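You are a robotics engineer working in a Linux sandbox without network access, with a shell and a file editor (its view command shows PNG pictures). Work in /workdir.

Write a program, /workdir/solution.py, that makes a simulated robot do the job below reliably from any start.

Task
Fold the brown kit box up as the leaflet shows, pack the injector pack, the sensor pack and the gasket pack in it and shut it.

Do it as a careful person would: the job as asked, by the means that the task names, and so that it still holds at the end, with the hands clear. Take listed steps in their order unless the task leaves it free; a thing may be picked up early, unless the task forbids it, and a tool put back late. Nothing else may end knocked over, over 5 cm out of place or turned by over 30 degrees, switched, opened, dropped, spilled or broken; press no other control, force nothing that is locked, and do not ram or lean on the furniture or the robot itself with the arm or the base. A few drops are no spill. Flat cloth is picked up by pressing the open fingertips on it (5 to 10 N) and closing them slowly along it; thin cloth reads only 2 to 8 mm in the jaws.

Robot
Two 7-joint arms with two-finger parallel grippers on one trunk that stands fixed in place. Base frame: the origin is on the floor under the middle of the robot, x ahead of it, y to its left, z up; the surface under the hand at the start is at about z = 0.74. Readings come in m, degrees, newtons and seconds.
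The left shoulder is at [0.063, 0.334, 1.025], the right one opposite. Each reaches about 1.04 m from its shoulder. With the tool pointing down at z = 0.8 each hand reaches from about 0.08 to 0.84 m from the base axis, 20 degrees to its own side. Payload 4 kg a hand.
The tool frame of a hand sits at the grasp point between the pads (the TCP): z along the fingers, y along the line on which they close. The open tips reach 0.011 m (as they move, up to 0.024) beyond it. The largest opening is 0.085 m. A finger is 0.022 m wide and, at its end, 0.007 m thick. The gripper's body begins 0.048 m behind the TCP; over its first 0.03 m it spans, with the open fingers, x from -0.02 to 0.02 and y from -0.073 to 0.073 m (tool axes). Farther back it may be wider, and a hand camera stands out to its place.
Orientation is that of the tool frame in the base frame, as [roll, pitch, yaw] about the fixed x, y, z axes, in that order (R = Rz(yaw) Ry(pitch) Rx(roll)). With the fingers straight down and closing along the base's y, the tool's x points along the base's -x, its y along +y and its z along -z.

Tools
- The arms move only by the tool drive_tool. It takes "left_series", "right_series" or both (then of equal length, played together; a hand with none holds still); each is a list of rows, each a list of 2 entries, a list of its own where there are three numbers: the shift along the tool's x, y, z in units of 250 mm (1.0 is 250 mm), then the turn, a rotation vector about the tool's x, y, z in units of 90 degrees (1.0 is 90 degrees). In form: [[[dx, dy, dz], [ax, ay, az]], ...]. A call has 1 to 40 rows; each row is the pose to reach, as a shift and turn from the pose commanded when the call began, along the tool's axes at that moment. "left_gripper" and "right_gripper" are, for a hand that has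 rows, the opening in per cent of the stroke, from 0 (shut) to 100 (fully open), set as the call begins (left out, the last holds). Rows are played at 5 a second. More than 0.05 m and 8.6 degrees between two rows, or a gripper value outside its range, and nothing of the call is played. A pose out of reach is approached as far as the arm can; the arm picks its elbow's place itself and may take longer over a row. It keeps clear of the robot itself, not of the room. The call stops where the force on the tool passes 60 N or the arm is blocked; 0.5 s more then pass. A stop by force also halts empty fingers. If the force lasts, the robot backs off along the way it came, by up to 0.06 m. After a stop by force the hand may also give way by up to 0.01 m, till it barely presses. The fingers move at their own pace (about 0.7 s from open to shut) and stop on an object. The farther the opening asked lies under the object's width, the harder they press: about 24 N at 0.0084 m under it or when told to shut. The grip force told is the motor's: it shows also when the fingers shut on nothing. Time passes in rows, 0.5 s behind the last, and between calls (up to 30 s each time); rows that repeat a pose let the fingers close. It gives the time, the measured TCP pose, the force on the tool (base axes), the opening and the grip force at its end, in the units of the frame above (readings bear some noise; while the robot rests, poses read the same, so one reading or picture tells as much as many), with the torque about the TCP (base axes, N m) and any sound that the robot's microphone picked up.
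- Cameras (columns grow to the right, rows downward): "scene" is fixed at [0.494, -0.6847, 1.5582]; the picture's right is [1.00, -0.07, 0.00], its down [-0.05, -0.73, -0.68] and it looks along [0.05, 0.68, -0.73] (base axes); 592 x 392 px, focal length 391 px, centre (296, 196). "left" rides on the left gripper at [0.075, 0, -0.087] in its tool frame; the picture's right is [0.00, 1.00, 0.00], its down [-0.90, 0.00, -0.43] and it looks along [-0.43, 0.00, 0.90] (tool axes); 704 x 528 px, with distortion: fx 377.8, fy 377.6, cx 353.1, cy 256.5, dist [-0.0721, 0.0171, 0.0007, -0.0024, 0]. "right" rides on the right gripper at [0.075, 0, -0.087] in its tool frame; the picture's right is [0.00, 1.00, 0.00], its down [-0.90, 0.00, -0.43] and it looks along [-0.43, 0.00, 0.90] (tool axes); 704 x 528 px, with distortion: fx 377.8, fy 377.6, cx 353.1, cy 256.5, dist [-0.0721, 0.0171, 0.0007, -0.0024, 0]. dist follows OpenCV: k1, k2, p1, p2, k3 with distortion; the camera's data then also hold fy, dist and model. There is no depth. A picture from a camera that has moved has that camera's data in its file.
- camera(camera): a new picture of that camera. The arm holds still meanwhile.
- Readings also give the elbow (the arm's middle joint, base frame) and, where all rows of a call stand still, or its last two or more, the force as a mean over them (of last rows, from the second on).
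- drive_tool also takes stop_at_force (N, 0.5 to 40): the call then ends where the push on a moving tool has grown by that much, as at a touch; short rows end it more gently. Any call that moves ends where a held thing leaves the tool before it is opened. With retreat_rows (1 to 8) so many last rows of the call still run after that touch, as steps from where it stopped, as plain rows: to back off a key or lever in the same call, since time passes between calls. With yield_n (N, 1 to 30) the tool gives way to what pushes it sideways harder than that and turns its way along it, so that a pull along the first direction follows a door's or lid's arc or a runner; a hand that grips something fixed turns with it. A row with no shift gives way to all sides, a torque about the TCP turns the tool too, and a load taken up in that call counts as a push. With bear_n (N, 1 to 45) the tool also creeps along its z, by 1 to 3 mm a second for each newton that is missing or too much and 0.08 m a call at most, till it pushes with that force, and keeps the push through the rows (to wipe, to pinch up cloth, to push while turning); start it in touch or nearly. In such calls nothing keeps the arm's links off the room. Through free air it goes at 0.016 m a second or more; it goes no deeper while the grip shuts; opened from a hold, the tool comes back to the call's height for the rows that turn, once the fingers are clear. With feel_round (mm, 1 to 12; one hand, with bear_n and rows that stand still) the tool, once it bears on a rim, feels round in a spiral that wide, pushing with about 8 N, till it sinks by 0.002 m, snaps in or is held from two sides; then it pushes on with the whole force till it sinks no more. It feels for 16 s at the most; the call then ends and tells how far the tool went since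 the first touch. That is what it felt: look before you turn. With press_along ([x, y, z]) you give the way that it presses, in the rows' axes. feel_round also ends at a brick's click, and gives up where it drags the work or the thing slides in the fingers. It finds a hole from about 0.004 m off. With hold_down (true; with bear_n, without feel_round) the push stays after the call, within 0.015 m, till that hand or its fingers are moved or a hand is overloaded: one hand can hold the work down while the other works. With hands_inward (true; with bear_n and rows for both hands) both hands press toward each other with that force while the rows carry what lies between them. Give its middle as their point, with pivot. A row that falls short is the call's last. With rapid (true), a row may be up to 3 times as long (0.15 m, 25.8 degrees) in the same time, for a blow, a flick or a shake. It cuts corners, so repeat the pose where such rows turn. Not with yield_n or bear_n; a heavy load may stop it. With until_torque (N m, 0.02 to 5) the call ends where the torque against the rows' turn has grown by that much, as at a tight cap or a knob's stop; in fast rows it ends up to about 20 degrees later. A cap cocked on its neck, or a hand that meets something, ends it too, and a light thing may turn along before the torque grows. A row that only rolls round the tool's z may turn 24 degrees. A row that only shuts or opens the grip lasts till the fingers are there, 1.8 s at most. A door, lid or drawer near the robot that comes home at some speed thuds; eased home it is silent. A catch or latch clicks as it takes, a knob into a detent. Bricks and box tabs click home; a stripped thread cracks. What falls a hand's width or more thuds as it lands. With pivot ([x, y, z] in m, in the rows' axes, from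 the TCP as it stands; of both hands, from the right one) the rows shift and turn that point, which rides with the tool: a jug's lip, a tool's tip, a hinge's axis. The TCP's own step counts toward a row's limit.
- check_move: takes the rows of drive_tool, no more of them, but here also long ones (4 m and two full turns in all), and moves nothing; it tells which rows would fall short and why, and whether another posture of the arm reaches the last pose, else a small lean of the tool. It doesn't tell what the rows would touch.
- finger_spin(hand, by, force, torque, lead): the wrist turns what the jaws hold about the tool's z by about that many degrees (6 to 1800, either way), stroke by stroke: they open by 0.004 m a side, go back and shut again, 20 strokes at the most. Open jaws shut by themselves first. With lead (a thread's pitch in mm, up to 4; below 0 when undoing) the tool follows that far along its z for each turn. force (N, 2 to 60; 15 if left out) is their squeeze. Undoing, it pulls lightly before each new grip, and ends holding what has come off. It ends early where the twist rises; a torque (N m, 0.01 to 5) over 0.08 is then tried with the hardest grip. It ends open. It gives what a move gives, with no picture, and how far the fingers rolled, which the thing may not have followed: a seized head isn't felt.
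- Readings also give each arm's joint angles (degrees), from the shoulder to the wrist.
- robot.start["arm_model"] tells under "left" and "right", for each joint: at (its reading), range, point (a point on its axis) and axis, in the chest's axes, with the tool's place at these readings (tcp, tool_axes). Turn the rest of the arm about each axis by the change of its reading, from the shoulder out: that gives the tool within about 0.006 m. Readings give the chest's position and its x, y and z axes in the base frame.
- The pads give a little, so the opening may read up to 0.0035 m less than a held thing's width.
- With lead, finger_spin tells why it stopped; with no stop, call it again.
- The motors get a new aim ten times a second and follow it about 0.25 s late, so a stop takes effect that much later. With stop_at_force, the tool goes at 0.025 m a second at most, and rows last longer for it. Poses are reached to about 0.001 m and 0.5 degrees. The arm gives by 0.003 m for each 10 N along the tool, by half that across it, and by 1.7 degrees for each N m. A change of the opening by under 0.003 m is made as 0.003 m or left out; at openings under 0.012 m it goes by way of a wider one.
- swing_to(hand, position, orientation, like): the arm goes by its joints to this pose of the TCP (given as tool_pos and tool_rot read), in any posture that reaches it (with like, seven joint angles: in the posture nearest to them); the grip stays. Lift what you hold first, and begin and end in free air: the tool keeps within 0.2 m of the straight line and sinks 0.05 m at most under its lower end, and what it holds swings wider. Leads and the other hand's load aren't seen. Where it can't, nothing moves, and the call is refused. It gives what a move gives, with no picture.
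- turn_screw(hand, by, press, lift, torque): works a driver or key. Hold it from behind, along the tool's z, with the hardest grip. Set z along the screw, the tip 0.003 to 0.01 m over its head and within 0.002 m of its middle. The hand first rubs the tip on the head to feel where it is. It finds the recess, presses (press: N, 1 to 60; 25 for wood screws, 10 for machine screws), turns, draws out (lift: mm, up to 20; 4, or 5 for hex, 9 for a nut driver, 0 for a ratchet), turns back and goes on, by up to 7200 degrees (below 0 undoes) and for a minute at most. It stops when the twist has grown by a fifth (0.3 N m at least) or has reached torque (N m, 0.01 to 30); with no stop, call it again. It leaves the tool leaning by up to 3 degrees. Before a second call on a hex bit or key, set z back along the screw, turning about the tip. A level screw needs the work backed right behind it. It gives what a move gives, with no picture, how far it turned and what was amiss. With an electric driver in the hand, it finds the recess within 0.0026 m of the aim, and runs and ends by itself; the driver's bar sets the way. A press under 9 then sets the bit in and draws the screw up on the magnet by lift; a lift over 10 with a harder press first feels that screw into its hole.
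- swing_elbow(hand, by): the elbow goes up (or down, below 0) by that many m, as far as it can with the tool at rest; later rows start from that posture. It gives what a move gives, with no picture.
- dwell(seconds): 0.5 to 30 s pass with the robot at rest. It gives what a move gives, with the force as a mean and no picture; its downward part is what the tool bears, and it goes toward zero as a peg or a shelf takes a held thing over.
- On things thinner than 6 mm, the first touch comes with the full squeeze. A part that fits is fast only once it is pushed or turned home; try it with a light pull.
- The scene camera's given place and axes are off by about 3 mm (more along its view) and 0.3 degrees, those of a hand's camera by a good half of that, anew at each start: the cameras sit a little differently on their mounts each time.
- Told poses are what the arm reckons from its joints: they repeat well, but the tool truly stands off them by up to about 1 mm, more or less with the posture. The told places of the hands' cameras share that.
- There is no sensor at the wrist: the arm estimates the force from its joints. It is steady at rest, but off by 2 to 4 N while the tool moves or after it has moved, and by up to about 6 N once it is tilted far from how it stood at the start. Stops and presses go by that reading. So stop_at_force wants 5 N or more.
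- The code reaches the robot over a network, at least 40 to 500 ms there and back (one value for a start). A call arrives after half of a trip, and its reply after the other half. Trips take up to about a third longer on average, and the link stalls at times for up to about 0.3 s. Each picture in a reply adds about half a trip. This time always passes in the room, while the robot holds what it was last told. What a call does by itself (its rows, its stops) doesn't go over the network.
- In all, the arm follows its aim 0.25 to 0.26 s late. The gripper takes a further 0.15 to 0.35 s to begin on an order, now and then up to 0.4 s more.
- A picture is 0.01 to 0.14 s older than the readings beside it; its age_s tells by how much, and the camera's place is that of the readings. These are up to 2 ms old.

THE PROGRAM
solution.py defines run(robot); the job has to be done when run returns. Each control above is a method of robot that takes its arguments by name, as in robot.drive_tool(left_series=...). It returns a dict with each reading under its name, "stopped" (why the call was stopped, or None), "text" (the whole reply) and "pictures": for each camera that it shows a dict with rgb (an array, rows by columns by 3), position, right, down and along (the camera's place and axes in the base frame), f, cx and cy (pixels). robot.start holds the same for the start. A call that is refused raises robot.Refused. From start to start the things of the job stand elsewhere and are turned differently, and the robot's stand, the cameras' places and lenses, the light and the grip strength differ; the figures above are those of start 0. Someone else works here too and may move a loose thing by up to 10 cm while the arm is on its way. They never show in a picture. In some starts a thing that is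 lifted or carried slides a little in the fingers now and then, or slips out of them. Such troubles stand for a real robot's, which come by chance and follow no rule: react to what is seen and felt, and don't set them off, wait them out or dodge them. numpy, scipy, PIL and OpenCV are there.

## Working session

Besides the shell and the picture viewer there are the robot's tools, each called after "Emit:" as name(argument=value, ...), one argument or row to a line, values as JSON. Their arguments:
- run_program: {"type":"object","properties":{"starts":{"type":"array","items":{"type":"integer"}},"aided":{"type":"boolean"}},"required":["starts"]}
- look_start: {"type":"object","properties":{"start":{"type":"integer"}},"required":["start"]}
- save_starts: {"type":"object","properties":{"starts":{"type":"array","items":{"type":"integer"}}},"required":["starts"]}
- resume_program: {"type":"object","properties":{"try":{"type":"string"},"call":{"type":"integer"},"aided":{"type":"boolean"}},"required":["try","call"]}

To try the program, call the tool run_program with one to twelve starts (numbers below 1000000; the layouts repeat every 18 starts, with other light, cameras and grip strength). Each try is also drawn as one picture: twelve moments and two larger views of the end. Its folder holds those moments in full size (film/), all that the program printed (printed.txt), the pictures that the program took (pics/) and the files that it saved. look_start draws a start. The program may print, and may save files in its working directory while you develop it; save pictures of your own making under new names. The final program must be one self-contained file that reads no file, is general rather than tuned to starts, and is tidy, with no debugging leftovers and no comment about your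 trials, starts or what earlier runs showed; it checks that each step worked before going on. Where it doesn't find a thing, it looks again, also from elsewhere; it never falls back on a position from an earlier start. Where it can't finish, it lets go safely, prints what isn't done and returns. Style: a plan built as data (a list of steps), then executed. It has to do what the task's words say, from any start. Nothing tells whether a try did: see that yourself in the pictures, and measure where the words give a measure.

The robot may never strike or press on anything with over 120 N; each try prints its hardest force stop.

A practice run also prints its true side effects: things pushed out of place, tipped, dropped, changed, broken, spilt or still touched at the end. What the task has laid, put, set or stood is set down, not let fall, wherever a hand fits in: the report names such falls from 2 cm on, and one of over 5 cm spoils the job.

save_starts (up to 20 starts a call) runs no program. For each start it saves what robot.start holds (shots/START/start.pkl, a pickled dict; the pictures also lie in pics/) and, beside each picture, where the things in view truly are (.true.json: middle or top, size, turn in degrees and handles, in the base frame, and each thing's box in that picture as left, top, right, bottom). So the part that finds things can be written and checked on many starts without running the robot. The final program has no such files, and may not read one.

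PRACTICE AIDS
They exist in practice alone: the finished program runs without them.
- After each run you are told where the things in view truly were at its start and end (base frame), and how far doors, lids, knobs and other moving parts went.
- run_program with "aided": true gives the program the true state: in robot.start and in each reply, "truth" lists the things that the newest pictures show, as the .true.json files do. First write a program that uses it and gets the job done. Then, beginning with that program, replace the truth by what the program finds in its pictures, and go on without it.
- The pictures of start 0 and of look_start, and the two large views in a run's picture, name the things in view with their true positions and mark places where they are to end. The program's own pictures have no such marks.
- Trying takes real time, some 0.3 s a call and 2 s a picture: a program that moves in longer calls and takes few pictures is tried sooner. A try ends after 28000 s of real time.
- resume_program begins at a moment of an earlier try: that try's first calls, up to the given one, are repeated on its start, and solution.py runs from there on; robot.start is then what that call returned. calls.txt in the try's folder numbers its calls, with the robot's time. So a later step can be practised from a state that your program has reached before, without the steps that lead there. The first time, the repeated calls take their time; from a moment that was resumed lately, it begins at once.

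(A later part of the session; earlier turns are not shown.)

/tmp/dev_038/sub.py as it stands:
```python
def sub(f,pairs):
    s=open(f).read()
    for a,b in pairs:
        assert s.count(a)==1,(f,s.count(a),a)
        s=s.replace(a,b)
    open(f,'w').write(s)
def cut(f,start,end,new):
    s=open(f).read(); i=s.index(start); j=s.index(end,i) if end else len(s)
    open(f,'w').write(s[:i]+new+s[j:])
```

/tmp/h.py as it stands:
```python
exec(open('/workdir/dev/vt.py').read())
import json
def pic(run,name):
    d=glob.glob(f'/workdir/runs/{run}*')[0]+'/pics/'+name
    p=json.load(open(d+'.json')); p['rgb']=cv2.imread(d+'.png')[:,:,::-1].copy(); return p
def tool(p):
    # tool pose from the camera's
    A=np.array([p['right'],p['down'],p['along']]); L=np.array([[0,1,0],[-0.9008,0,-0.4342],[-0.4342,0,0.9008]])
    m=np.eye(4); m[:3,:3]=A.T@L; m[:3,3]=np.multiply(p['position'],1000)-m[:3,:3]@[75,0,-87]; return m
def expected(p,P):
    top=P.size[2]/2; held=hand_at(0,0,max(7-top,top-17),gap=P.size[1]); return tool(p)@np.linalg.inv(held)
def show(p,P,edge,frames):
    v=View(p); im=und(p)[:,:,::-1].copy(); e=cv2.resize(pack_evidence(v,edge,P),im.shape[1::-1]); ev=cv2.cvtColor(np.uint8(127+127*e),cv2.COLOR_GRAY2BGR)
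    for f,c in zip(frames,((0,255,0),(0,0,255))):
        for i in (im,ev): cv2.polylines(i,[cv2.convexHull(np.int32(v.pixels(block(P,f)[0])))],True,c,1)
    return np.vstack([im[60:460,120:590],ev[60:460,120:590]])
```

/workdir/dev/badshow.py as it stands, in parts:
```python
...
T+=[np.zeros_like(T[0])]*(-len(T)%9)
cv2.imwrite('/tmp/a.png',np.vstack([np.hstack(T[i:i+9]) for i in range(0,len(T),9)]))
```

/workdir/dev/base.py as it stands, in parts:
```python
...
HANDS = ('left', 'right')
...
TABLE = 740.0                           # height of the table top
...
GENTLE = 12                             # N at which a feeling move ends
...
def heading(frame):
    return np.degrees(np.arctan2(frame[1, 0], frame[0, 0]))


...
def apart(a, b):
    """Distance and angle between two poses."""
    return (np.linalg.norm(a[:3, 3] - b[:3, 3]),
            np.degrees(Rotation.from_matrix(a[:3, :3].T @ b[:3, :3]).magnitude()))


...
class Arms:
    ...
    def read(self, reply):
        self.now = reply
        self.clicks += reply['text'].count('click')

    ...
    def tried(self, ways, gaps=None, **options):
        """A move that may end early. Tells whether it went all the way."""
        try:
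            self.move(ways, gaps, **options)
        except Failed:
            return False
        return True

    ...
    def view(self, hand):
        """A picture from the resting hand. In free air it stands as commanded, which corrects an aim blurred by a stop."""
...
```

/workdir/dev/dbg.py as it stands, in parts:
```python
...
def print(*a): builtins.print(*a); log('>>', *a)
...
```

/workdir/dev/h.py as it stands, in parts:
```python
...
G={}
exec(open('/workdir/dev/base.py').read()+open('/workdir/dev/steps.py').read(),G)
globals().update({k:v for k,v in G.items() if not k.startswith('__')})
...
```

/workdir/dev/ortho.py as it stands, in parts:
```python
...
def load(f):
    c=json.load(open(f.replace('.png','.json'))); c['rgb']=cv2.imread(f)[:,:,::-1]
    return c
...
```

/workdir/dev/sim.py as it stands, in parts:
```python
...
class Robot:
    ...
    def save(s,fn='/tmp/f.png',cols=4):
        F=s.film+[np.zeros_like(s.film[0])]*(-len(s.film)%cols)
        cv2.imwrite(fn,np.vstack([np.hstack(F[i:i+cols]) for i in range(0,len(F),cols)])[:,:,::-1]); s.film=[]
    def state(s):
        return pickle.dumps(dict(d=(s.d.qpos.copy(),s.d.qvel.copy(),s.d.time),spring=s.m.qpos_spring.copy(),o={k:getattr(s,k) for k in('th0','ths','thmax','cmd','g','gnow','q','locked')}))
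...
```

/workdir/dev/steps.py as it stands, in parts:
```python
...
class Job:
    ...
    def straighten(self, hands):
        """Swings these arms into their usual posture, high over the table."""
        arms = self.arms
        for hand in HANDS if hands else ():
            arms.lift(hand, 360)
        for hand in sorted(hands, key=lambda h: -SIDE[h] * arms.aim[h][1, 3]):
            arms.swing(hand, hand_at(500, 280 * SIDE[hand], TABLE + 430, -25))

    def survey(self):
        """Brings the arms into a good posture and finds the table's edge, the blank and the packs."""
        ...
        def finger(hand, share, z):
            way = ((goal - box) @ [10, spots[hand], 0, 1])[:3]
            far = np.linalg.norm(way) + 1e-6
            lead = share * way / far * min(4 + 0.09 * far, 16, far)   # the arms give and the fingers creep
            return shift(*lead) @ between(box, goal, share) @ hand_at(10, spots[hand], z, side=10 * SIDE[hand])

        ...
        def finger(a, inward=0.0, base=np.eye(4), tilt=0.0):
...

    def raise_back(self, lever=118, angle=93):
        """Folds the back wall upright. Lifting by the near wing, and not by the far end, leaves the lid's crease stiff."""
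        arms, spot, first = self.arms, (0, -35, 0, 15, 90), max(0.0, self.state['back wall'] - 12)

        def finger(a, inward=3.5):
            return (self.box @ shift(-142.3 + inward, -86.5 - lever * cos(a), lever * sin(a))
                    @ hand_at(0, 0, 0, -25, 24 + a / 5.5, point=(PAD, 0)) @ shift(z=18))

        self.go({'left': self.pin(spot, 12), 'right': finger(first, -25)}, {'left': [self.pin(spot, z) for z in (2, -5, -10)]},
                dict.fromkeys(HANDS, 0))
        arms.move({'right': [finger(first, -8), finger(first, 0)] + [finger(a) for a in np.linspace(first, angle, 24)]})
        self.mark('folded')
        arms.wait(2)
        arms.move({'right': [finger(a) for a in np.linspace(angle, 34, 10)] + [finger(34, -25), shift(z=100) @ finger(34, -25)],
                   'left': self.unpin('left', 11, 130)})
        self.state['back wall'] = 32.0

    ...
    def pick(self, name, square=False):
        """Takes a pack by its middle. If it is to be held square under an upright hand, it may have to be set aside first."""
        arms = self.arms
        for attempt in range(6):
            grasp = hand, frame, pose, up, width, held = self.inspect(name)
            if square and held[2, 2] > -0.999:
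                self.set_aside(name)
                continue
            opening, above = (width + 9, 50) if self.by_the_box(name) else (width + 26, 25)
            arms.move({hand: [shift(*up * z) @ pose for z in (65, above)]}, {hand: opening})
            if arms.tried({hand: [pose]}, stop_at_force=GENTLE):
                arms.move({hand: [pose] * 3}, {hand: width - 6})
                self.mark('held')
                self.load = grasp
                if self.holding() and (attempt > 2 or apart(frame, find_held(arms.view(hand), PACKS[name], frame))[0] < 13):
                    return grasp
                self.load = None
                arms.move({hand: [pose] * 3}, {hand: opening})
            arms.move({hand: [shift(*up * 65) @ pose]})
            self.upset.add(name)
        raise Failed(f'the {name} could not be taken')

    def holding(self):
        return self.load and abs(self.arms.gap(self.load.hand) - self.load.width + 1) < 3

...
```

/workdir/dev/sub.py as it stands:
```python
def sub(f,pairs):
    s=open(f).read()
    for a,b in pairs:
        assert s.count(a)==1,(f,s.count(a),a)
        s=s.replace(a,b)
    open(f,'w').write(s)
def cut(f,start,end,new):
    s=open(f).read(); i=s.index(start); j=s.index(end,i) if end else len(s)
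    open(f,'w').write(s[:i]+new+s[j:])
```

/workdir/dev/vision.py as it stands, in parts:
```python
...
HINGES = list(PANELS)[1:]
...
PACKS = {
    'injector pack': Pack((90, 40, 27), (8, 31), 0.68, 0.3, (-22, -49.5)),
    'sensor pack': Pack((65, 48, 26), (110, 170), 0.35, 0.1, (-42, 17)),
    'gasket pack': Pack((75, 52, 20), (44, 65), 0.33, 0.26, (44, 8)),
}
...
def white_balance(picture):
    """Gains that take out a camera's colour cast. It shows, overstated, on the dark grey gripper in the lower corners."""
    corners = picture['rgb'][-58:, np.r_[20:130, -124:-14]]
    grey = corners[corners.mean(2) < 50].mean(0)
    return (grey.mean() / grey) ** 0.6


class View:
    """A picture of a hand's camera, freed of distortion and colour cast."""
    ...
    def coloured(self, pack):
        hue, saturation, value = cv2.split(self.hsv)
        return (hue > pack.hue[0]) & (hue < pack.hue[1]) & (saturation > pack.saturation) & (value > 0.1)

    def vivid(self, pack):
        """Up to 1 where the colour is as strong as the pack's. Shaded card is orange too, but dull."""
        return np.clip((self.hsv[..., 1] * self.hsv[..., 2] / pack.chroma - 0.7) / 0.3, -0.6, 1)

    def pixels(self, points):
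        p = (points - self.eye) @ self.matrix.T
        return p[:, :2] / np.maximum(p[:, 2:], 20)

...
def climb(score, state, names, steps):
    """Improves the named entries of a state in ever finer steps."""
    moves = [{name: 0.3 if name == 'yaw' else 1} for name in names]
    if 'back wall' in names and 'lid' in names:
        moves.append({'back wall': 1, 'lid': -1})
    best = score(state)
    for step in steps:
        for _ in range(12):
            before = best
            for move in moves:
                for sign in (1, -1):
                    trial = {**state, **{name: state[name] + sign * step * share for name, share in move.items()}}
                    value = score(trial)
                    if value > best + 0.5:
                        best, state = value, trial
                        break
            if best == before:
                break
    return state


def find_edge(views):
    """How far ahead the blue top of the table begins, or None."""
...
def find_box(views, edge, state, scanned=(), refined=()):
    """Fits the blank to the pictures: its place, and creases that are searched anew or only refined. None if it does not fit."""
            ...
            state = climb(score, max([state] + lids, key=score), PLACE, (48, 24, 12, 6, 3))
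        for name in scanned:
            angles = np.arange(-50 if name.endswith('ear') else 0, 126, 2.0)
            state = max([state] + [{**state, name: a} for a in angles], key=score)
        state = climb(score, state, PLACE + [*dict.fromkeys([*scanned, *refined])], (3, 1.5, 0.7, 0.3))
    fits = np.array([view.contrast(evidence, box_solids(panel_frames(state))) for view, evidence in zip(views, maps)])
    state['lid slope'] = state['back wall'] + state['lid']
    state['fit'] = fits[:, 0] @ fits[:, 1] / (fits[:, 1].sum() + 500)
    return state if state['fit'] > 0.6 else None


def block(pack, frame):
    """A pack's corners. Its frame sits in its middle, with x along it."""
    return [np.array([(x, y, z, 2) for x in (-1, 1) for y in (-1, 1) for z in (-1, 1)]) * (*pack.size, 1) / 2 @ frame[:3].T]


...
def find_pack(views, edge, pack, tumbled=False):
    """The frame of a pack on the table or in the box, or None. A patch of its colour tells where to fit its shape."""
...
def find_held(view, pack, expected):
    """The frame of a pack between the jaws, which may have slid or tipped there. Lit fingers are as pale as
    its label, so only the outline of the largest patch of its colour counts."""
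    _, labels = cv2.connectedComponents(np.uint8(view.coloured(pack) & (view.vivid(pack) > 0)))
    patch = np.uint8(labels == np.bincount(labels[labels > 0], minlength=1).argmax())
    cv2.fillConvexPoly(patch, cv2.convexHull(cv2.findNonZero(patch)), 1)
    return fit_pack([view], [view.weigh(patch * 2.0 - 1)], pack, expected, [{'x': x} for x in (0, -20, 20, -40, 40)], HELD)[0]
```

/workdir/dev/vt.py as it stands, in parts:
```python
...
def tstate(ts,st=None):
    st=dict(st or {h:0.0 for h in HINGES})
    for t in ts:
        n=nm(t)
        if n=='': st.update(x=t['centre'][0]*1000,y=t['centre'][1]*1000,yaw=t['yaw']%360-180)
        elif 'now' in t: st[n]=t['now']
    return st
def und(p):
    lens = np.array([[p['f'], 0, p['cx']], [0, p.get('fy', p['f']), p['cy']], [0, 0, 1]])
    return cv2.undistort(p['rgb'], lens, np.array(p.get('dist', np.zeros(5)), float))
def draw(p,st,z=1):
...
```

```bash
cd /workdir; sed -i 's/(44, 65), 0.33, 0.26/(44, 65), 0.39, 0.26/' dev/vision.py; cat > /tmp/t10.py <<'E'
exec(open('/tmp/h.py').read())
import sys,os
cv2.setNumThreads(1)
OLD={}; exec(open('/workdir/keep/dev_064/base.py').read()+open('/workdir/keep/dev_064/vision.py').read(),OLD)
if sys.argv[1]=='held':
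  H=[]
  for d in sorted(glob.glob('runs/06[234]*')):
    run=d.split('/')[1]; ns=[os.path.basename(f)[:-4] for f in sorted(glob.glob(d+'/pics/*.png')) if 'scene' not in f and '000_' not in f]
    G={}; first={}
    for n in ns:
        p=pic(run,n); h=n.split('_')[1]
        if h not in G: G[h]=white_balance(p); first[h]=p
        if tool(p)[2,3]>TABLE+100 or tool(p)[2,2]>-0.999: continue
        v=View(p,gains=G[h]); name=max(PACKS,key=lambda k:(v.coloured(PACKS[k])&(v.vivid(PACKS[k])==1))[220:420,280:430].sum()); P=PACKS[name]
        e=expected(p,P); a=apart(find_held(v,P,e),e); b=apart(OLD['find_held'](OLD['View'](p),OLD['PACKS'][name],e),e)
        H.append((*a,*b))
        if max(a[0],b[0])>11 or max(a[1],b[1])>9: print(run,n,name[:3],np.array(a),np.array(b))
    print(run,'edge',find_edge([View(first[h],gains=G[h]) for h in HANDS]),OLD['find_edge']([OLD['View'](first[h]) for h in HANDS]),end='; ')
  print(len(H),np.percentile(H,[50,90],axis=0))
else:
  E=[]
  for run in ('049_start36','049_start37','049_start38','049_start42','049_start45','049_start47','049_start49','047_start43','040_start25'):
    S=load(run); G={}
    for s in S: G.setdefault(s['hand'],white_balance(s))
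    for i in range(8,len(S)-1):
        a,b=S[i],S[i+1]
        if not(a['hand']=='left' and b['hand']=='right' and b['call']==a['call']+1) or i%3: continue
        t=tstate(a['truth']+b['truth'],b['state']); free=[k for k in HINGES if k not in b['locked'] and abs(b['state'][k])>4]
        n=find_box([View(x,gains=G[x['hand']]) for x in (a,b)],b['edge'],dict(b['state']),free[-1:],free)
        o=OLD['find_box']([OLD['View'](x) for x in (a,b)],b['edge'],dict(b['state']),free[-1:],free)
        if n is None or o is None: print(run,i,n is None,o is None); continue
        E.append([n['fit'],o['fit'],np.hypot(n['x']-o['x'],n['y']-o['y']),max(abs(n[k]-o[k]) for k in HINGES),max([abs(n[k]-t[k]) for k in free]+[0]),max([abs(o[k]-t[k]) for k in free]+[0])])
  np.set_printoptions(precision=2); print(len(E)); print(np.percentile(E,[0,50,90,100],axis=0))
E
python3 /tmp/t10.py held & python3 /tmp/t10.py box > /tmp/o.txt; wait; cat /tmp/o.txt
```

```text
062_start108 edge 404.0 406.0; 062_start109 edge 350.0 350.0; 062_start110 edge 352.0 354.0; 062_start111 edge 402.0 402.0; 062_start112 edge 298.0 302.0; 062_start113 edge 354.0 354.0; 062_start114 edge 304.0 304.0; 062_start115 edge 452.0 452.0; 062_start116 edge 402.0 404.0; 063_start112 edge 298.0 302.0; 063_start115 edge 452.0 454.0; 064_start117 edge 402.0 404.0; 064_start118 edge 352.0 352.0; 064_start119 edge 352.0 354.0; 064_start120 edge 400.0 400.0; 064_start121 055_left sen [ 6.6 11. ] [ 6.6 11. ]
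064_start121 edge 352.0 352.0; 064_start122 056_left sen [10.9 14.8] [10.9 14.8]
064_start122 edge 352.0 352.0; 064_start123 edge 454.0 454.0; 064_start124 291_left inj [2.7 1. ] [4.2 9.7]
064_start124 edge 402.0 402.0; 064_start125 293_right gas [93.  88.3] [69.2 79.2]
064_start125 edge 352.0 352.0; 064_start130 256_left sen [11.8 13.7] [8.9 1.1]
064_start130 edge 304.0 304.0; 183 [[3.4 1.  3.5 1. ]
 [7.5 3.1 7.5 3.1]]
049_start47 24 True False
047_start43 21 True True
047_start43 27 True True
047_start43 33 True True
047_start43 39 True True
72
[[ 0.62  0.63  0.    0.    0.    0.  ]
 [ 0.8   0.8   0.    0.    2.95  2.9 ]
 [ 0.89  0.89  0.    0.39  7.35  7.35]
 [ 0.96  0.96  0.5   1.6  21.6  21.8 ]]
```

```bash
cd /workdir; cat > /tmp/t11.py <<'E'
exec(open('/tmp/h.py').read())
import os
OLD={}; exec(open('/workdir/keep/dev_064/base.py').read()+open('/workdir/keep/dev_064/vision.py').read(),OLD)
T=[]
for run,n,name in (('064_start125','293_right','gasket pack'),('064_start130','256_left','sensor pack'),('064_start122','056_left','sensor pack')):
    h=n.split('_')[1]; f=[x for x in sorted(glob.glob(f'runs/{run}/pics/*_{h}.png')) if '000_' not in x][0]; g=white_balance(pic(run,os.path.basename(f)[:-4]))
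    p=pic(run,n); P=PACKS[name]; e=expected(p,P); v=View(p,gains=g); r=find_held(v,P,e); im=und(p)[:,:,::-1].copy()
    for fr,c in ((e,(0,255,0)),(r,(255,0,255))): cv2.polylines(im,[cv2.convexHull(np.int32(v.pixels(block(P,fr)[0])))],True,c,1)
    T.append(im[100:500,130:580])
S=load('049_start47'); a,b=S[24],S[25]; G={}
for s in S: G.setdefault(s['hand'],white_balance(s))
src=open('dev/vision.py').read().replace("return state if state['fit'] > 0.6 else None","return state"); exec(src)
free=[k for k in HINGES if k not in b['locked'] and abs(b['state'][k])>4]
n=find_box([View(x,gains=G[x['hand']]) for x in (a,b)],b['edge'],dict(b['state']),free[-1:],free); print(n['fit'],free,{k:round(v) for k,v in n.items()},tstate(a['truth']+b['truth']))
D=[]
for run in ('049_start36','049_start37','049_start38','049_start42','049_start45','049_start47'):
    S=load(run); G={}
    for s in S: G.setdefault(s['hand'],white_balance(s))
    for i in range(10,50):
        a,b=S[i],S[i+1]
        if a['hand']=='left' and b['hand']=='right' and b['call']==a['call']+1 and b['state']['x']-b['edge']<135:
            D.append((find_edge([View(x,gains=G[x['hand']]) for x in (a,b)]) or np.nan)-(OLD['find_edge']([OLD['View'](x) for x in (a,b)]) or np.nan))
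print(np.unique(D,return_counts=True))
cv2.imwrite('/tmp/a.png',np.hstack(T))
E
python3 /tmp/t11.py; sed -n 288,297p runs/064_start125/calls.txt
```

```text
0.5955422369079106 ['far side'] {'x': 402, 'y': 122, 'yaw': 1, 'far side': 88, 'near side': 0, 'far front ear': 0, 'far back ear': 0, 'near front ear': 0, 'near back ear': 0, 'front wall': 0, 'wall top': 0, 'inner wall': 0, 'back wall': 0, 'lid': 0, 'far wing': 0, 'near wing': 0, 'flap': 0, 'on lid': 0, 'lid slope': 0, 'fit': 1} {'far side': 88.3, 'near side': 0.0, 'far front ear': -21.5, 'far back ear': -22.2, 'near front ear': 0.0, 'near back ear': 0.0, 'front wall': 0.0, 'wall top': 0.0, 'inner wall': 0.0, 'back wall': -0.0, 'lid': 0.0, 'far wing': 0.0, 'near wing': 0.0, 'flap': 0.0, 'x': 402.0, 'y': 119.0, 'yaw': 1.0}
(array([-6., -2.,  0., nan]), array([ 1, 29, 64,  1]))
```

View /tmp/a.png

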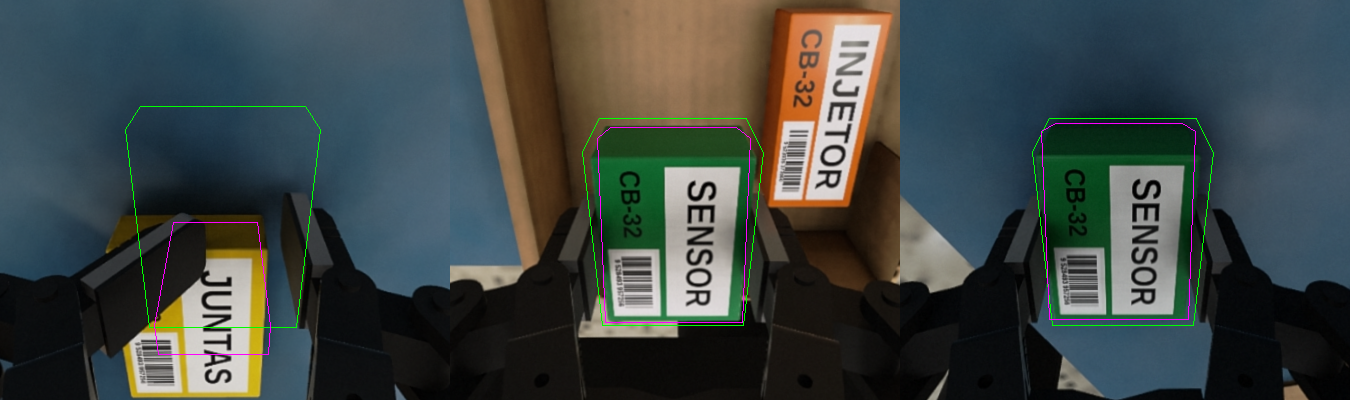

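```bash
cd /workdir; grep -n -A12 '^ *286 ' runs/064_start125/calls.txt | cut -c1-150; head -3 runs/064_start125/calls.txt;  ls runs/064_start125/pics | grep png | tail -16 | tr '\n' ' '; python3 - <<'E'
exec(open('/tmp/h.py').read())
import os
ns=[os.path.basename(f)[:-4] for f in sorted(glob.glob('runs/064_start125/pics/*_right.png')) if 284<int(os.path.basename(f)[:3])<305]
for n in ns:
    p=pic('064_start125',n); r=find_pack([View(p)],352,PACKS['gasket pack']); print(n,tool(p)[:3,3],None if r is None else (r[:3,3],round(heading(r))))
E
```

```text
286:286 678.5 s camera
1 1.1 s drive_tool
2 2.0 s drive_tool
3 10.8 s swing_to
275_left.png 279_left.png 281_left.png 285_left.png 286_right.png 288_right.png 293_right.png 297_right.png 299_right.png 301_right.png 305_right.png 307_right.png 312_left.png 313_right.png 330_left.png 331_right.png 286_right [ 501.8  -63.3 1042.9] (array([ 516.6, -366.9,  750. ]), -49)
288_right [ 515.6 -367.7  865.7] (array([ 517.6, -367.3,  750. ]), 131)
293_right [ 517.2 -366.8  768.4] None
297_right [ 514.  -367.8  865. ] (array([ 509.5, -316.1,  750. ]), -49)
299_right [ 507.4 -316.2  867. ] (array([ 509.7, -316.6,  750. ]), 131)
301_right [ 508.  -386.3  887.3] (array([ 509.7, -316.1,  750. ]), -49)
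```

```bash
cd /workdir; python3 - <<'E'
exec(open('/workdir/dev/sub.py').read())
sub('/workdir/dev/steps.py',[
('''            if arms.tried({hand: [pose]}, stop_at_force=GENTLE):
''','''            if still_there() and arms.tried({hand: [pose]}, stop_at_force=GENTLE):
'''),
('''                if self.holding() and (attempt > 2 or apart(frame, find_held(arms.view(hand), PACKS[name], frame))[0] < 13):
''','''                if self.holding() and still_there():
'''),
('''        arms = self.arms
        for attempt in range(6):
            grasp = hand''','''        arms = self.arms

        def still_there():
            return attempt > 2 or apart(frame, find_held(arms.view(hand), PACKS[name], frame))[0] < 13

        for attempt in range(6):
            grasp = hand'''),
])
E
for r in 064_start117 064_start123 064_start119; do cat runs/$r/printed.txt; awk '$4=="dwell"||$4=="camera"{printf "%s%s ",$1,substr($4,1,1)}' runs/$r/calls.txt; echo; done
```

```text
fold the back wall up: not yet right: lid slope
The box is folded, packed and shut.
6c 7c 9c 10c 14c 15c 17c 18c 20c 21c 24c 25c 27c 31c 36c 37c 42c 43c 48c 49c 56d 60c 61c 65c 66c 72d 75c 76c 80c 81c 86d 90c 91c 96d 100c 101c 105c 106c 109d 112c 113c 124d 128c 129c 137c 138c 141d 144c 145c 148d 151c 152c 159c 160c 164d 168c 169c 177c 178c 181d 184c 185c 193c 194c 198d 201c 202c 210c 211c 213c 217c 220c 224c 225c 227c 231c 234c 238c 239c 241c 245c 247c 251c 252c 264d 266d 268c 269c 
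fold the back wall up: not yet right: lid slope
The box is folded, packed and shut.
6c 7c 9c 10c 14c 15c 17c 18c 20c 21c 24c 25c 27c 31c 36c 37c 41c 42c 44c 48c 53c 54c 60c 61c 67c 68c 76d 80c 81c 85c 86c 91d 94c 95c 100d 104c 105c 110d 114c 115c 119c 120c 123d 126c 127c 137d 141c 142c 150c 151c 154d 157c 158c 161d 164c 165c 172c 173c 177d 181c 182c 190c 191c 194d 197c 198c 206c 207c 210d 213c 214c 223c 224c 226c 230c 232c 236c 237c 239c 243c 245c 249c 250c 252c 256c 258c 262c 263c 275d 277d 279c 280c 
The box is folded, packed and shut.
6c 7c 9c 10c 13c 14c 16c 17c 19c 20c 22c 23c 25c 29c 34c 35c 38c 39c 41c 45c 50c 51c 56c 57c 61c 62c 69d 73c 74c 78c 79c 84d 87c 88c 93d 97c 98c 102c 103c 108d 112c 113c 117c 118c 121d 124c 125c 139d 143c 144c 152c 153c 156d 159c 160c 167c 168c 172d 176c 177c 185c 186c 190d 193c 194c 202c 203c 206d 209c 210c 218c 219c 222c 226c 228c 232c 233c 235c 239c 242c 246c 247c 249c 253c 255c 259c 260c 272d 274d 276c 277c 
```

```bash
cd /workdir; python3 - <<'E'
from PIL import Image
L=[('117','137_left'),('117','144_left'),('117','145_right'),('117','152_right'),('123','150_left'),('123','157_left'),('123','158_right'),('123','165_right')]
W=Image.new('RGB',(480*4,360*2))
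for i,(r,n) in enumerate(L): W.paste(Image.open(f'runs/064_start{r}/pics/{n}.png').resize((480,360)),(480*(i%4),360*(i//4)))
W.save('/tmp/a.png')
E
cat > /tmp/t12.py <<'E'
exec(open('/tmp/h.py').read())
for r,edge,pairs in (('117',402,(('144_left','145_right'),('151_left','152_right'))),('123',454,(('157_left','158_right'),('164_left','165_right')))):
  for pr in pairs:
    V=[View(pic('064_start'+r,n)) for n in pr]
    st=dict.fromkeys(HINGES+['on lid'],0.0); st.update(dict.fromkeys(['front wall','wall top','inner wall','far side','near side','far front ear','near front ear','far back ear','near back ear'],90.)); st.update({'x':edge+120,'y':np.interp(edge,(300,450),(120,90)),'yaw':0,'back wall':32.})
    s=find_box(V,edge,st,['back wall','lid'],['far back ear','near back ear','back wall']); print(r,pr,{k:round(float(s[k]),2) for k in ('x','y','yaw','back wall','lid','on lid','fit')})
E
python3 /tmp/t12.py
```

```text
Traceback (most recent call last):
  File "<stdin>", line 4, in <module>
FileNotFoundError: [Errno 2] No such file or directory: 'runs/064_start117/pics/137_left.png'
Traceback (most recent call last):
  File "/tmp/t12.py", line 4, in <module>
    V=[View(pic('064_start'+r,n)) for n in pr]
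            ~~~^^^^^^^^^^^^^^^^^
  File "<string>", line 5, in pic
FileNotFoundError: [Errno 2] No such file or directory: '/workdir/runs/064_start117/pics/144_left.json'
```

View /tmp/a.png

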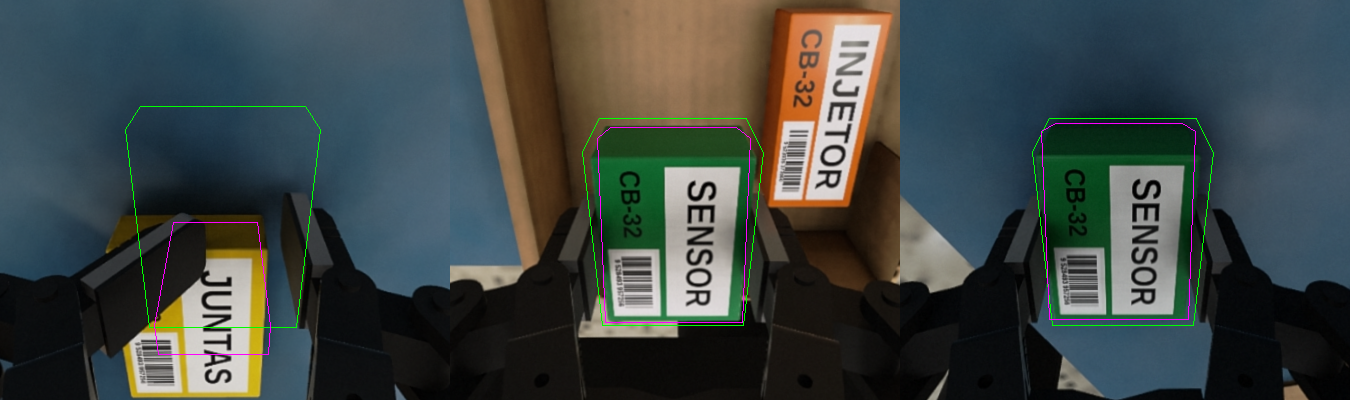

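```bash
cd /workdir; cat >> /tmp/h.py <<'E'

import os
def names(run):
    d=glob.glob(f'/workdir/runs/{run}*')[0]
    ns=[os.path.basename(f)[:-4] for f in sorted(glob.glob(d+'/pics/*.png')) if 'scene' not in f and '/000_' not in f]
    cs=[int(l.split()[0]) for l in open(d+'/calls.txt') if l.split()[-1]=='camera']
    assert len(ns)==len(cs),(len(ns),len(cs))
    return dict(zip(cs,ns))
E
cat > /tmp/t12.py <<'E'
exec(open('/tmp/h.py').read())
T=[]
for r,edge,pairs in (('117',402,((137,138),(144,145),(151,152))),('123',454,((150,151),(157,158),(164,165)))):
  N=names('064_start'+r); row_=[]
  for pr in pairs:
    P=[pic('064_start'+r,N[n]) for n in pr]; V=[View(p) for p in P]
    st=dict.fromkeys(HINGES+['on lid'],0.0); st.update(dict.fromkeys(['front wall','wall top','inner wall','far side','near side','far front ear','near front ear','far back ear','near back ear'],90.)); st.update({'x':edge+120,'y':np.interp(edge,(300,450),(120,90)),'yaw':0,'back wall':32.})
    s=find_box(V,edge,st,['back wall','lid'],['far back ear','near back ear','back wall']); print(r,pr,s and {k:round(float(s[k]),2) for k in ('x','y','yaw','back wall','lid','on lid','fit')})
    row_.append(draw(P[1],s)[:380,60:660])
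  T.append(np.hstack(row_))
cv2.imwrite('/tmp/a.png',np.vstack(T))
E
python3 /tmp/t12.py
```

```text
117 (137, 138) {'x': 525.7, 'y': 101.9, 'yaw': -0.21, 'back wall': 0.1, 'lid': 0.0, 'on lid': 0.0, 'fit': 0.88}
117 (144, 145) {'x': 527.7, 'y': 101.4, 'yaw': 1.11, 'back wall': 15.3, 'lid': -3.3, 'on lid': 0.0, 'fit': 0.85}
117 (151, 152) {'x': 529.1, 'y': 101.4, 'yaw': 1.56, 'back wall': 34.9, 'lid': 0.0, 'on lid': 0.0, 'fit': 0.84}
123 (150, 151) {'x': 571.7, 'y': 90.3, 'yaw': -0.09, 'back wall': -3.9, 'lid': 2.9, 'on lid': 0.0, 'fit': 0.74}
123 (157, 158) {'x': 574.0, 'y': 90.0, 'yaw': 1.68, 'back wall': 8.6, 'lid': 0.1, 'on lid': 0.0, 'fit': 0.72}
123 (164, 165) {'x': 575.5, 'y': 90.0, 'yaw': 2.13, 'back wall': 41.0, 'lid': -16.2, 'on lid': 0.0, 'fit': 0.64}
```

View /tmp/a.png

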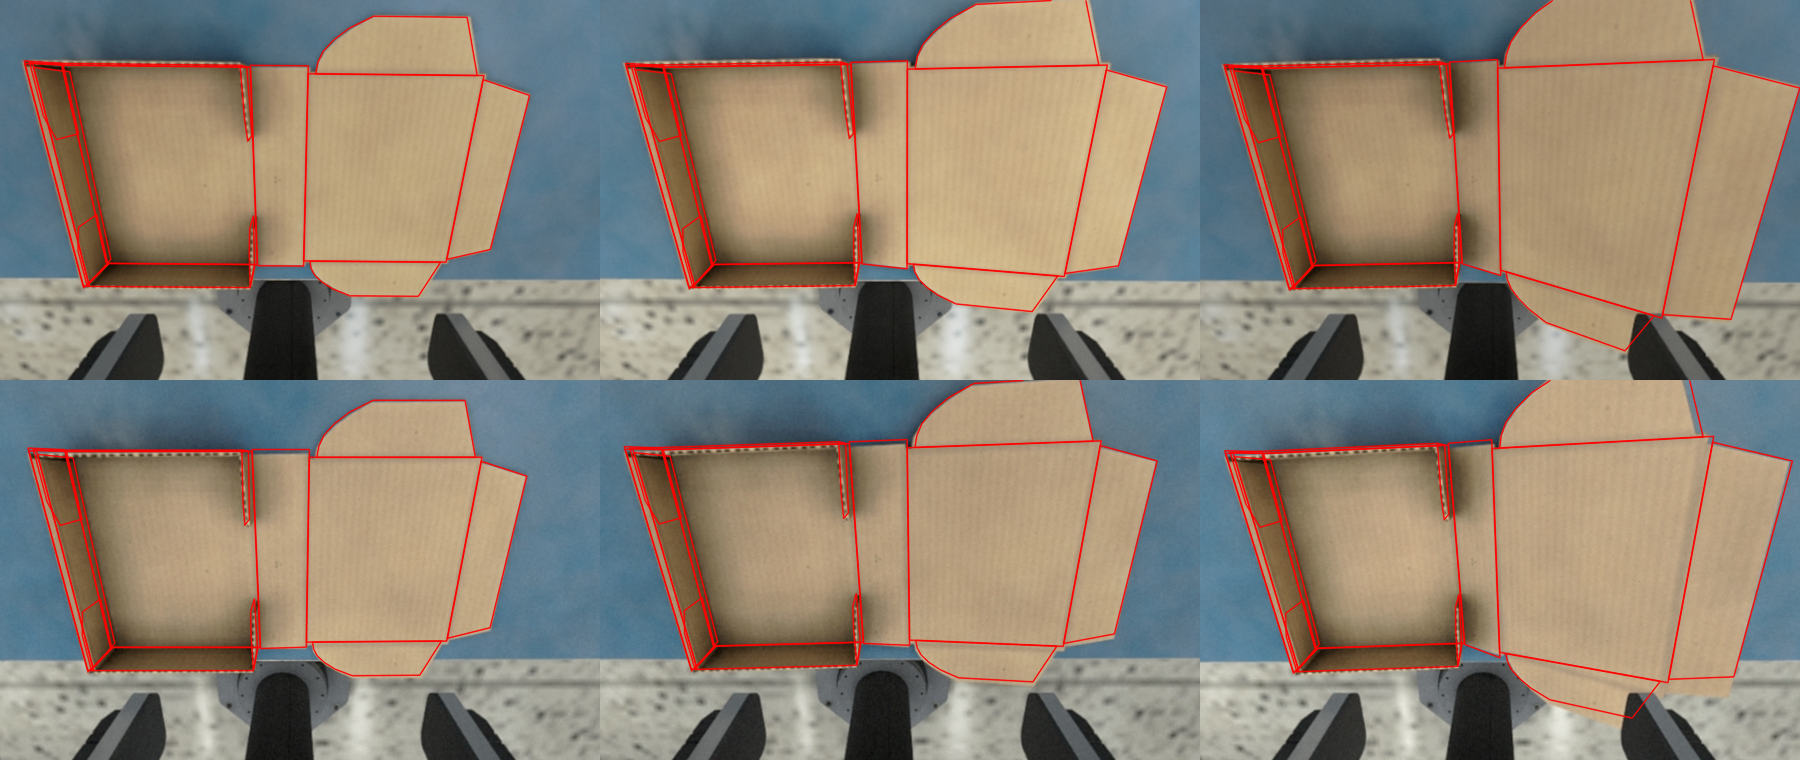

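```bash
cd /workdir; python3 dev/mk.py "last=fold the back wall up"; cat dev/exp.py; cat dev/lg.sh
```

```text
1423 lines
"""exp.py FILE mkargs...: builds solution.py and appends an experiment's overrides."""
import sys,subprocess
subprocess.run(['python3','/workdir/dev/mk.py',*sys.argv[2:]],check=True)
open('/workdir/solution.py','a').write('\n'+open(sys.argv[1]).read())
#!/bin/bash
# lg.sh RUN [from-title]
f=$(ls -d /workdir/runs/$1*/log.txt | head -1)
grep -v "STATE" $f | sed -n "/^== ${2:-}/,\$p" | sed -E 's/\[[0-9.]+s\]//; s/ tilt 0//; s/(FFE|NFE|FW|WT|IW|FS|NS)=(90|89|88|91|92|87)(\/(8[7-9]|9[0-2]))? //g; s/  +/ /g; s/stopped in row ([0-9]+) \((l|r)[a-z]* hand\): the held thing left.*/held-left \2\1/' | cut -c1-210
```

Emit:
run_program(
  starts=[117,123],
  aided=true,
)

```text
start 117: the program ran to its end; ended at 334 s after 147 calls; force stops 0; side effects: none; picture: runs/068_start117/film.png
truly, at the start (base frame, m): brown kit box middle [0.568, 0.148, 0.741], turned 172.0 degrees; injector pack middle [0.761, 0.376, 0.753], turned 131.0 degrees; brown kit box inside top [0.568, 0.146, 0.743], turned 172.0 degrees; sensor pack middle [0.475, 0.437, 0.753], turned 146.0 degrees; gasket pack middle [0.579, -0.333, 0.75], turned -49.0 degrees; brown kit box right front ear middle [0.457, 0.277, 0.741], turned to -0.0 degrees (shut 90.0, open 0.0); brown kit box right side middle [0.441, 0.166, 0.741], turned to 0.0 degrees (shut 90.0, open 0.0); brown kit box front wall middle [0.584, 0.26, 0.741], turned to -0.0 degrees (shut 90.0, open 0.0); brown kit box wall top middle [0.588, 0.29, 0.741], turned to -0.0 degrees (shut 90.0, open 0.0); brown kit box inner wall middle [0.592, 0.319, 0.741], turned to -0.0 degrees (shut 90.0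, open 0.0); brown kit box right lid wing middle [0.42, -0.058, 0.741], turned to 0.0 degrees (shut 90.0, open 0.0); brown kit box right back ear middle [0.425, 0.054, 0.741], turned to 0.0 degrees (shut 90.0, open 0.0); brown kit box lid middle [0.537, -0.071, 0.741], turned to 0.0 degrees (shut 90.0, open 0.0); brown kit box back wall middle [0.552, 0.036, 0.741], turned to -0.0 degrees (shut 90.0, open 0.0); brown kit box lid flap middle [0.522, -0.174, 0.741], turned to 0.0 degrees (shut 90.0, open 0.0); brown kit box left front ear middle [0.71, 0.241, 0.741], turned to -0.0 degrees (shut 90.0, open 0.0)
truly, at the end (base frame, m): brown kit box middle [0.526, 0.098, 0.741], turned -178.0 degrees; injector pack middle [0.761, 0.376, 0.753], turned 131.0 degrees; brown kit box inside top [0.526, 0.097, 0.743], turned -178.0 degrees; sensor pack middle [0.475, 0.437, 0.753], turned 146.0 degrees; gasket pack middle [0.514, -0.399, 0.75], turned 0.0 degrees; brown kit box lid flap middle [0.535, -0.187, 0.872], turned to 0.0 degrees (shut 90.0, open 0.0); brown kit box lid middle [0.532, -0.101, 0.816], turned to -0.6 degrees (shut 90.0, open 0.0); brown kit box wall top middle [0.523, 0.182, 0.795], turned to 90.1 degrees (shut 90.0, open 0.0); brown kit box left lid wing middle [0.65, -0.099, 0.818], turned to 0.1 degrees (shut 90.0, open 0.0); brown kit box right lid wing middle [0.415, -0.107, 0.818], turned to 1.2 degrees (shut 90.0, open 0.0); brown kit box front wall middle [0.523, 0.185, 0.768], turned to 89.5 degrees (shut 90.0, open 0.0); brown kit box inner wall middle [0.523, 0.178, 0.768], turned to 89.1 degrees (shut 90.0, open 0.0); brown kit box left front ear middle [0.595, 0.184, 0.768], turned to 89.6 degrees (shut 90.0, open 0.0); brown kit box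 left back ear middle [0.601, 0.016, 0.768], turned to 87.3 degrees (shut 90.0, open 0.0); brown kit box back wall middle [0.529, -0.01, 0.756], turned to 33.7 degrees (shut 90.0, open 0.0); brown kit box right back ear middle [0.456, 0.011, 0.768], turned to 87.0 degrees (shut 90.0, open 0.0)
truly, parts that move: brown kit box right front ear turns from 90 (shut) to 0 (open) degrees: -0 at the start, -34.8 to 152.5 on the way, 89.6 at the end; brown kit box right side turns from 90 (shut) to 0 (open) degrees: 0 at the start, 0 to 148.5 on the way, 89.4 at the end; brown kit box front wall turns from 90 (shut) to 0 (open) degrees: -0 at the start, -0 to 90.5 on the way, 89.5 at the end; brown kit box wall top turns from 90 (shut) to 0 (open) degrees: -0 at the start, -0 to 98.4 on the way, 90.1 at the end; brown kit box inner wall turns from 90 (shut) to 0 (open) degrees: -0 at the start, -0 to 109.2 on the way, 89.1 at the end; brown kit box right lid wing turns from 90 (shut) to 0 (open) degrees: 0 at the start, 0 to 6.7 on the way, 1.2 at the end; brown kit box right back ear turns from 90 (shut) to 0 (open) degrees: 0 at the start, -34.7 to 151.2 on the way, 87 at the end; brown kit box lid turns from 90 (shut) to 0 (open) degrees: 0 at the start, -0.6 to 7.1 on the way, -0.6 at the end
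The box is folded, packed and shut.

start 123: the program ran to its end; ended at 366 s after 161 calls; force stops 0; side effects: none; picture: runs/068_start123/film.png
truly, at the start (base frame, m): brown kit box middle [0.594, -0.007, 0.741], turned 170.0 degrees; injector pack middle [0.678, 0.3, 0.753], turned 11.0 degrees; brown kit box inside top [0.593, -0.009, 0.743], turned 170.0 degrees; sensor pack middle [0.579, 0.276, 0.753], turned 84.0 degrees; gasket pack middle [0.762, -0.393, 0.75], turned 130.0 degrees; brown kit box right front ear middle [0.488, 0.127, 0.741], turned to -0.0 degrees (shut 90.0, open 0.0); brown kit box inner wall middle [0.625, 0.163, 0.741], turned to -0.0 degrees (shut 90.0, open 0.0); brown kit box wall top middle [0.62, 0.134, 0.741], turned to -0.0 degrees (shut 90.0, open 0.0); brown kit box front wall middle [0.614, 0.104, 0.741], turned to -0.0 degrees (shut 90.0, open 0.0); brown kit box right lid wing middle [0.437, -0.207, 0.741], turned to 0.0 degrees (shut 90.0, open 0.0); brown kit box right back ear middle [0.447, -0.095, 0.741], turned to 0.0 degrees (shut 90.0, open 0.0); brown kit box right side middle [0.468, 0.016, 0.741], turned to 0.0 degrees (shut 90.0, open 0.0); brown kit box lid middle [0.554, -0.225, 0.741], turned to 0.0 degrees (shut 90.0, open 0.0); brown kit box back wall middle [0.573, -0.118, 0.741], turned to -0.0 degrees (shut 90.0, open 0.0); brown kit box left front ear middle [0.74, 0.08, 0.741], turned to -0.0 degrees (shut 90.0, open 0.0); brown kit box lid flap middle [0.535, -0.326, 0.741], turned to 0.0 degrees (shut 90.0, open 0.0)
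truly, at the end (base frame, m): brown kit box middle [0.576, 0.09, 0.741], turned -179.0 degrees; injector pack middle [0.691, 0.44, 0.753], turned 0.0 degrees; brown kit box inside top [0.576, 0.088, 0.743], turned -179.0 degrees; sensor pack middle [0.566, 0.442, 0.753], turned 180.0 degrees; gasket pack middle [0.762, -0.393, 0.75], turned 130.0 degrees; brown kit box lid flap middle [0.583, -0.193, 0.876], turned to 0.0 degrees (shut 90.0, open 0.0); brown kit box lid middle [0.581, -0.108, 0.818], turned to -0.5 degrees (shut 90.0, open 0.0); brown kit box wall top middle [0.574, 0.173, 0.795], turned to 89.0 degrees (shut 90.0, open 0.0); brown kit box left lid wing middle [0.698, -0.108, 0.819], turned to 0.2 degrees (shut 90.0, open 0.0); brown kit box right lid wing middle [0.463, -0.113, 0.82], turned to 1.4 degrees (shut 90.0, open 0.0); brown kit box front wall middle [0.574, 0.177, 0.768], turned to 89.5 degrees (shut 90.0, open 0.0); brown kit box inner wall middle [0.574, 0.17, 0.769], turned to 90.3 degrees (shut 90.0, open 0.0); brown kit box left front ear middle [0.646, 0.175, 0.768], turned to 89.6 degrees (shut 90.0, open 0.0); brown kit box left back ear middle [0.65, 0.007, 0.768], turned to 87.7 degrees (shut 90.0, open 0.0); brown kit box back wall middle [0.578, -0.019, 0.757], turned to 34.6 degrees (shut 90.0, open 0.0); brown kit box right back ear middle [0.506, 0.003, 0.768], turned to 86.6 degrees (shut 90.0, open 0.0)
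truly, parts that move: brown kit box right front ear turns from 90 (shut) to 0 (open) degrees: -0 at the start, -44.7 to 152.4 on the way, 89.6 at the end; brown kit box inner wall turns from 90 (shut) to 0 (open) degrees: -0 at the start, -0 to 109.3 on the way, 90.3 at the end; brown kit box wall top turns from 90 (shut) to 0 (open) degrees: -0 at the start, -0 to 98.5 on the way, 89 at the end; brown kit box front wall turns from 90 (shut) to 0 (open) degrees: -0 at the start, -0 to 90.5 on the way, 89.5 at the end; brown kit box right lid wing turns from 90 (shut) to 0 (open) degrees: 0 at the start, 0 to 6.9 on the way, 1.4 at the end; brown kit box right back ear turns from 90 (shut) to 0 (open) degrees: 0 at the start, -44.6 to 150.1 on the way, 86.6 at the end; brown kit box right side turns from 90 (shut) to 0 (open) degrees: 0 at the start, 0 to 150.9 on the way, 89.7 at the end; brown kit box lid turns from 90 (shut) to 0 (open) degrees: 0 at the start, -0.5 to 7 on the way, -0.5 at the end
The box is folded, packed and shut.
```

```bash
cd /workdir; dev/lg.sh 068_start117 "fold the back"; dev/lg.sh 068_start123 "fold the back"; grep -h "given" runs/068_start1*/log.txt | cut -c1-200
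```

```text
== fold the back wall up #132 t=296 edge=402.0
 front #135 t=303 FBE=87 NBE=87 box [ 0.6 -1.1] 0.2 l[-1 0 0]g9.6 r[1 2 1]g85.2
 fit #140 t=310 0.91 at (122,100,0.0) err (-0.1,0.4,0.0) FBE=88/87 NBE=89/87 
 folded #142 t=323 BW=88 FBE=90 L=7 NBE=90 NWG=7 box [ 2.1 -2.4] 1.0 l[-1 0 18]g0.0 r[-3 -3 4]g0.0
 off #146 right [-0.9 2.2 0.3] 0.2
 fit #147 t=334 0.88 at (124,100,1.9) err (0.2,2.1,-0.1) FBE=87/87 NBE=87/87 BW=32/34 
>> The box is folded, packed and shut.
== fold the back wall up #146 t=328 edge=452.0
 front #149 t=335 FBE=87 NBE=86 box [0.9 0.2] -0.5 l[0 1 0]g9.7 r[-2 1 0]g85.1
 fit #154 t=342 0.95 at (122,92,0.1) err (0.3,1.5,0.1) FBE=88/87 NBE=87/86 
 folded #156 t=355 BW=87 FBE=89 L=7 NBE=90 NWG=7 box [ 2.7 -2.5] 0.9 l[ 0 0 17]g0.0 r[-8 -5 1]g0.0
 fit #161 t=365 0.93 at (125,92,1.3) err (0.9,1.5,0.3) FBE=88/88 NBE=87/87 BW=33/35 
>> The box is folded, packed and shut.
  held #29 [ 578.5 -332.2  750. ] yaw -50 pitch -2 roll 0 | given [ 578.5 -332.2  750. ] yaw -50 pitch -0 roll 0 | true [ 579. -333.  750.] -49.0 0
  held #32 [ 578.7 -332.   749.4] yaw -50 pitch 0 roll 0 | given [ 578.5 -332.2  750. ] yaw -50 pitch -0 roll 0 | true [ 580. -333.  750.] -49.0 0
  held #30 [675.8 299.2 752.8] yaw 11 pitch -2 roll 0 | given [677.7 299.9 753.5] yaw 11 pitch -0 roll 0 | true [678. 300. 753.] 11.0 0
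  held #33 [675.9 298.8 751.5] yaw 11 pitch 1 roll 0 | given [677.7 299.9 753.5] yaw 11 pitch -0 roll 0 | true [679. 300. 754.] 11.0 0
  held #48 [579.5 277.6 753. ] yaw -96 pitch -2 roll 0 | given [579.5 277.6 753. ] yaw -96 pitch -0 roll 0 | true [579. 276. 753.] 84.0 0
  held #51 [579.6 278.4 751.9] yaw -96 pitch 0 roll 0 | given [579.5 277.6 753. ] yaw -96 pitch -0 roll 0 | true [580. 276. 753.] 84.0 0
```

```bash
cd /workdir; python3 - <<'E'
exec(open('/workdir/dev/sub.py').read())
sub('/workdir/dev/steps.py',[("def raise_back(self, lever=118, angle=93):","def raise_back(self, lever=118, angle=93, under=3.5):"),("def finger(a, inward=3.5):","def finger(a, inward=under):")])
E
echo 'Job.raise_back.__defaults__=(118,93,1.5)
Job.carry_out=(lambda f: lambda s,step: f(s,step._replace(wanted={"lid slope":(-90,200)})))(Job.carry_out)' > /tmp/e.py; python3 dev/exp.py /tmp/e.py "resume=068_start117:fold the back wall" "last=fold the back wall up"
```

```text
resume 068_start117 call 132
1424 lines
```

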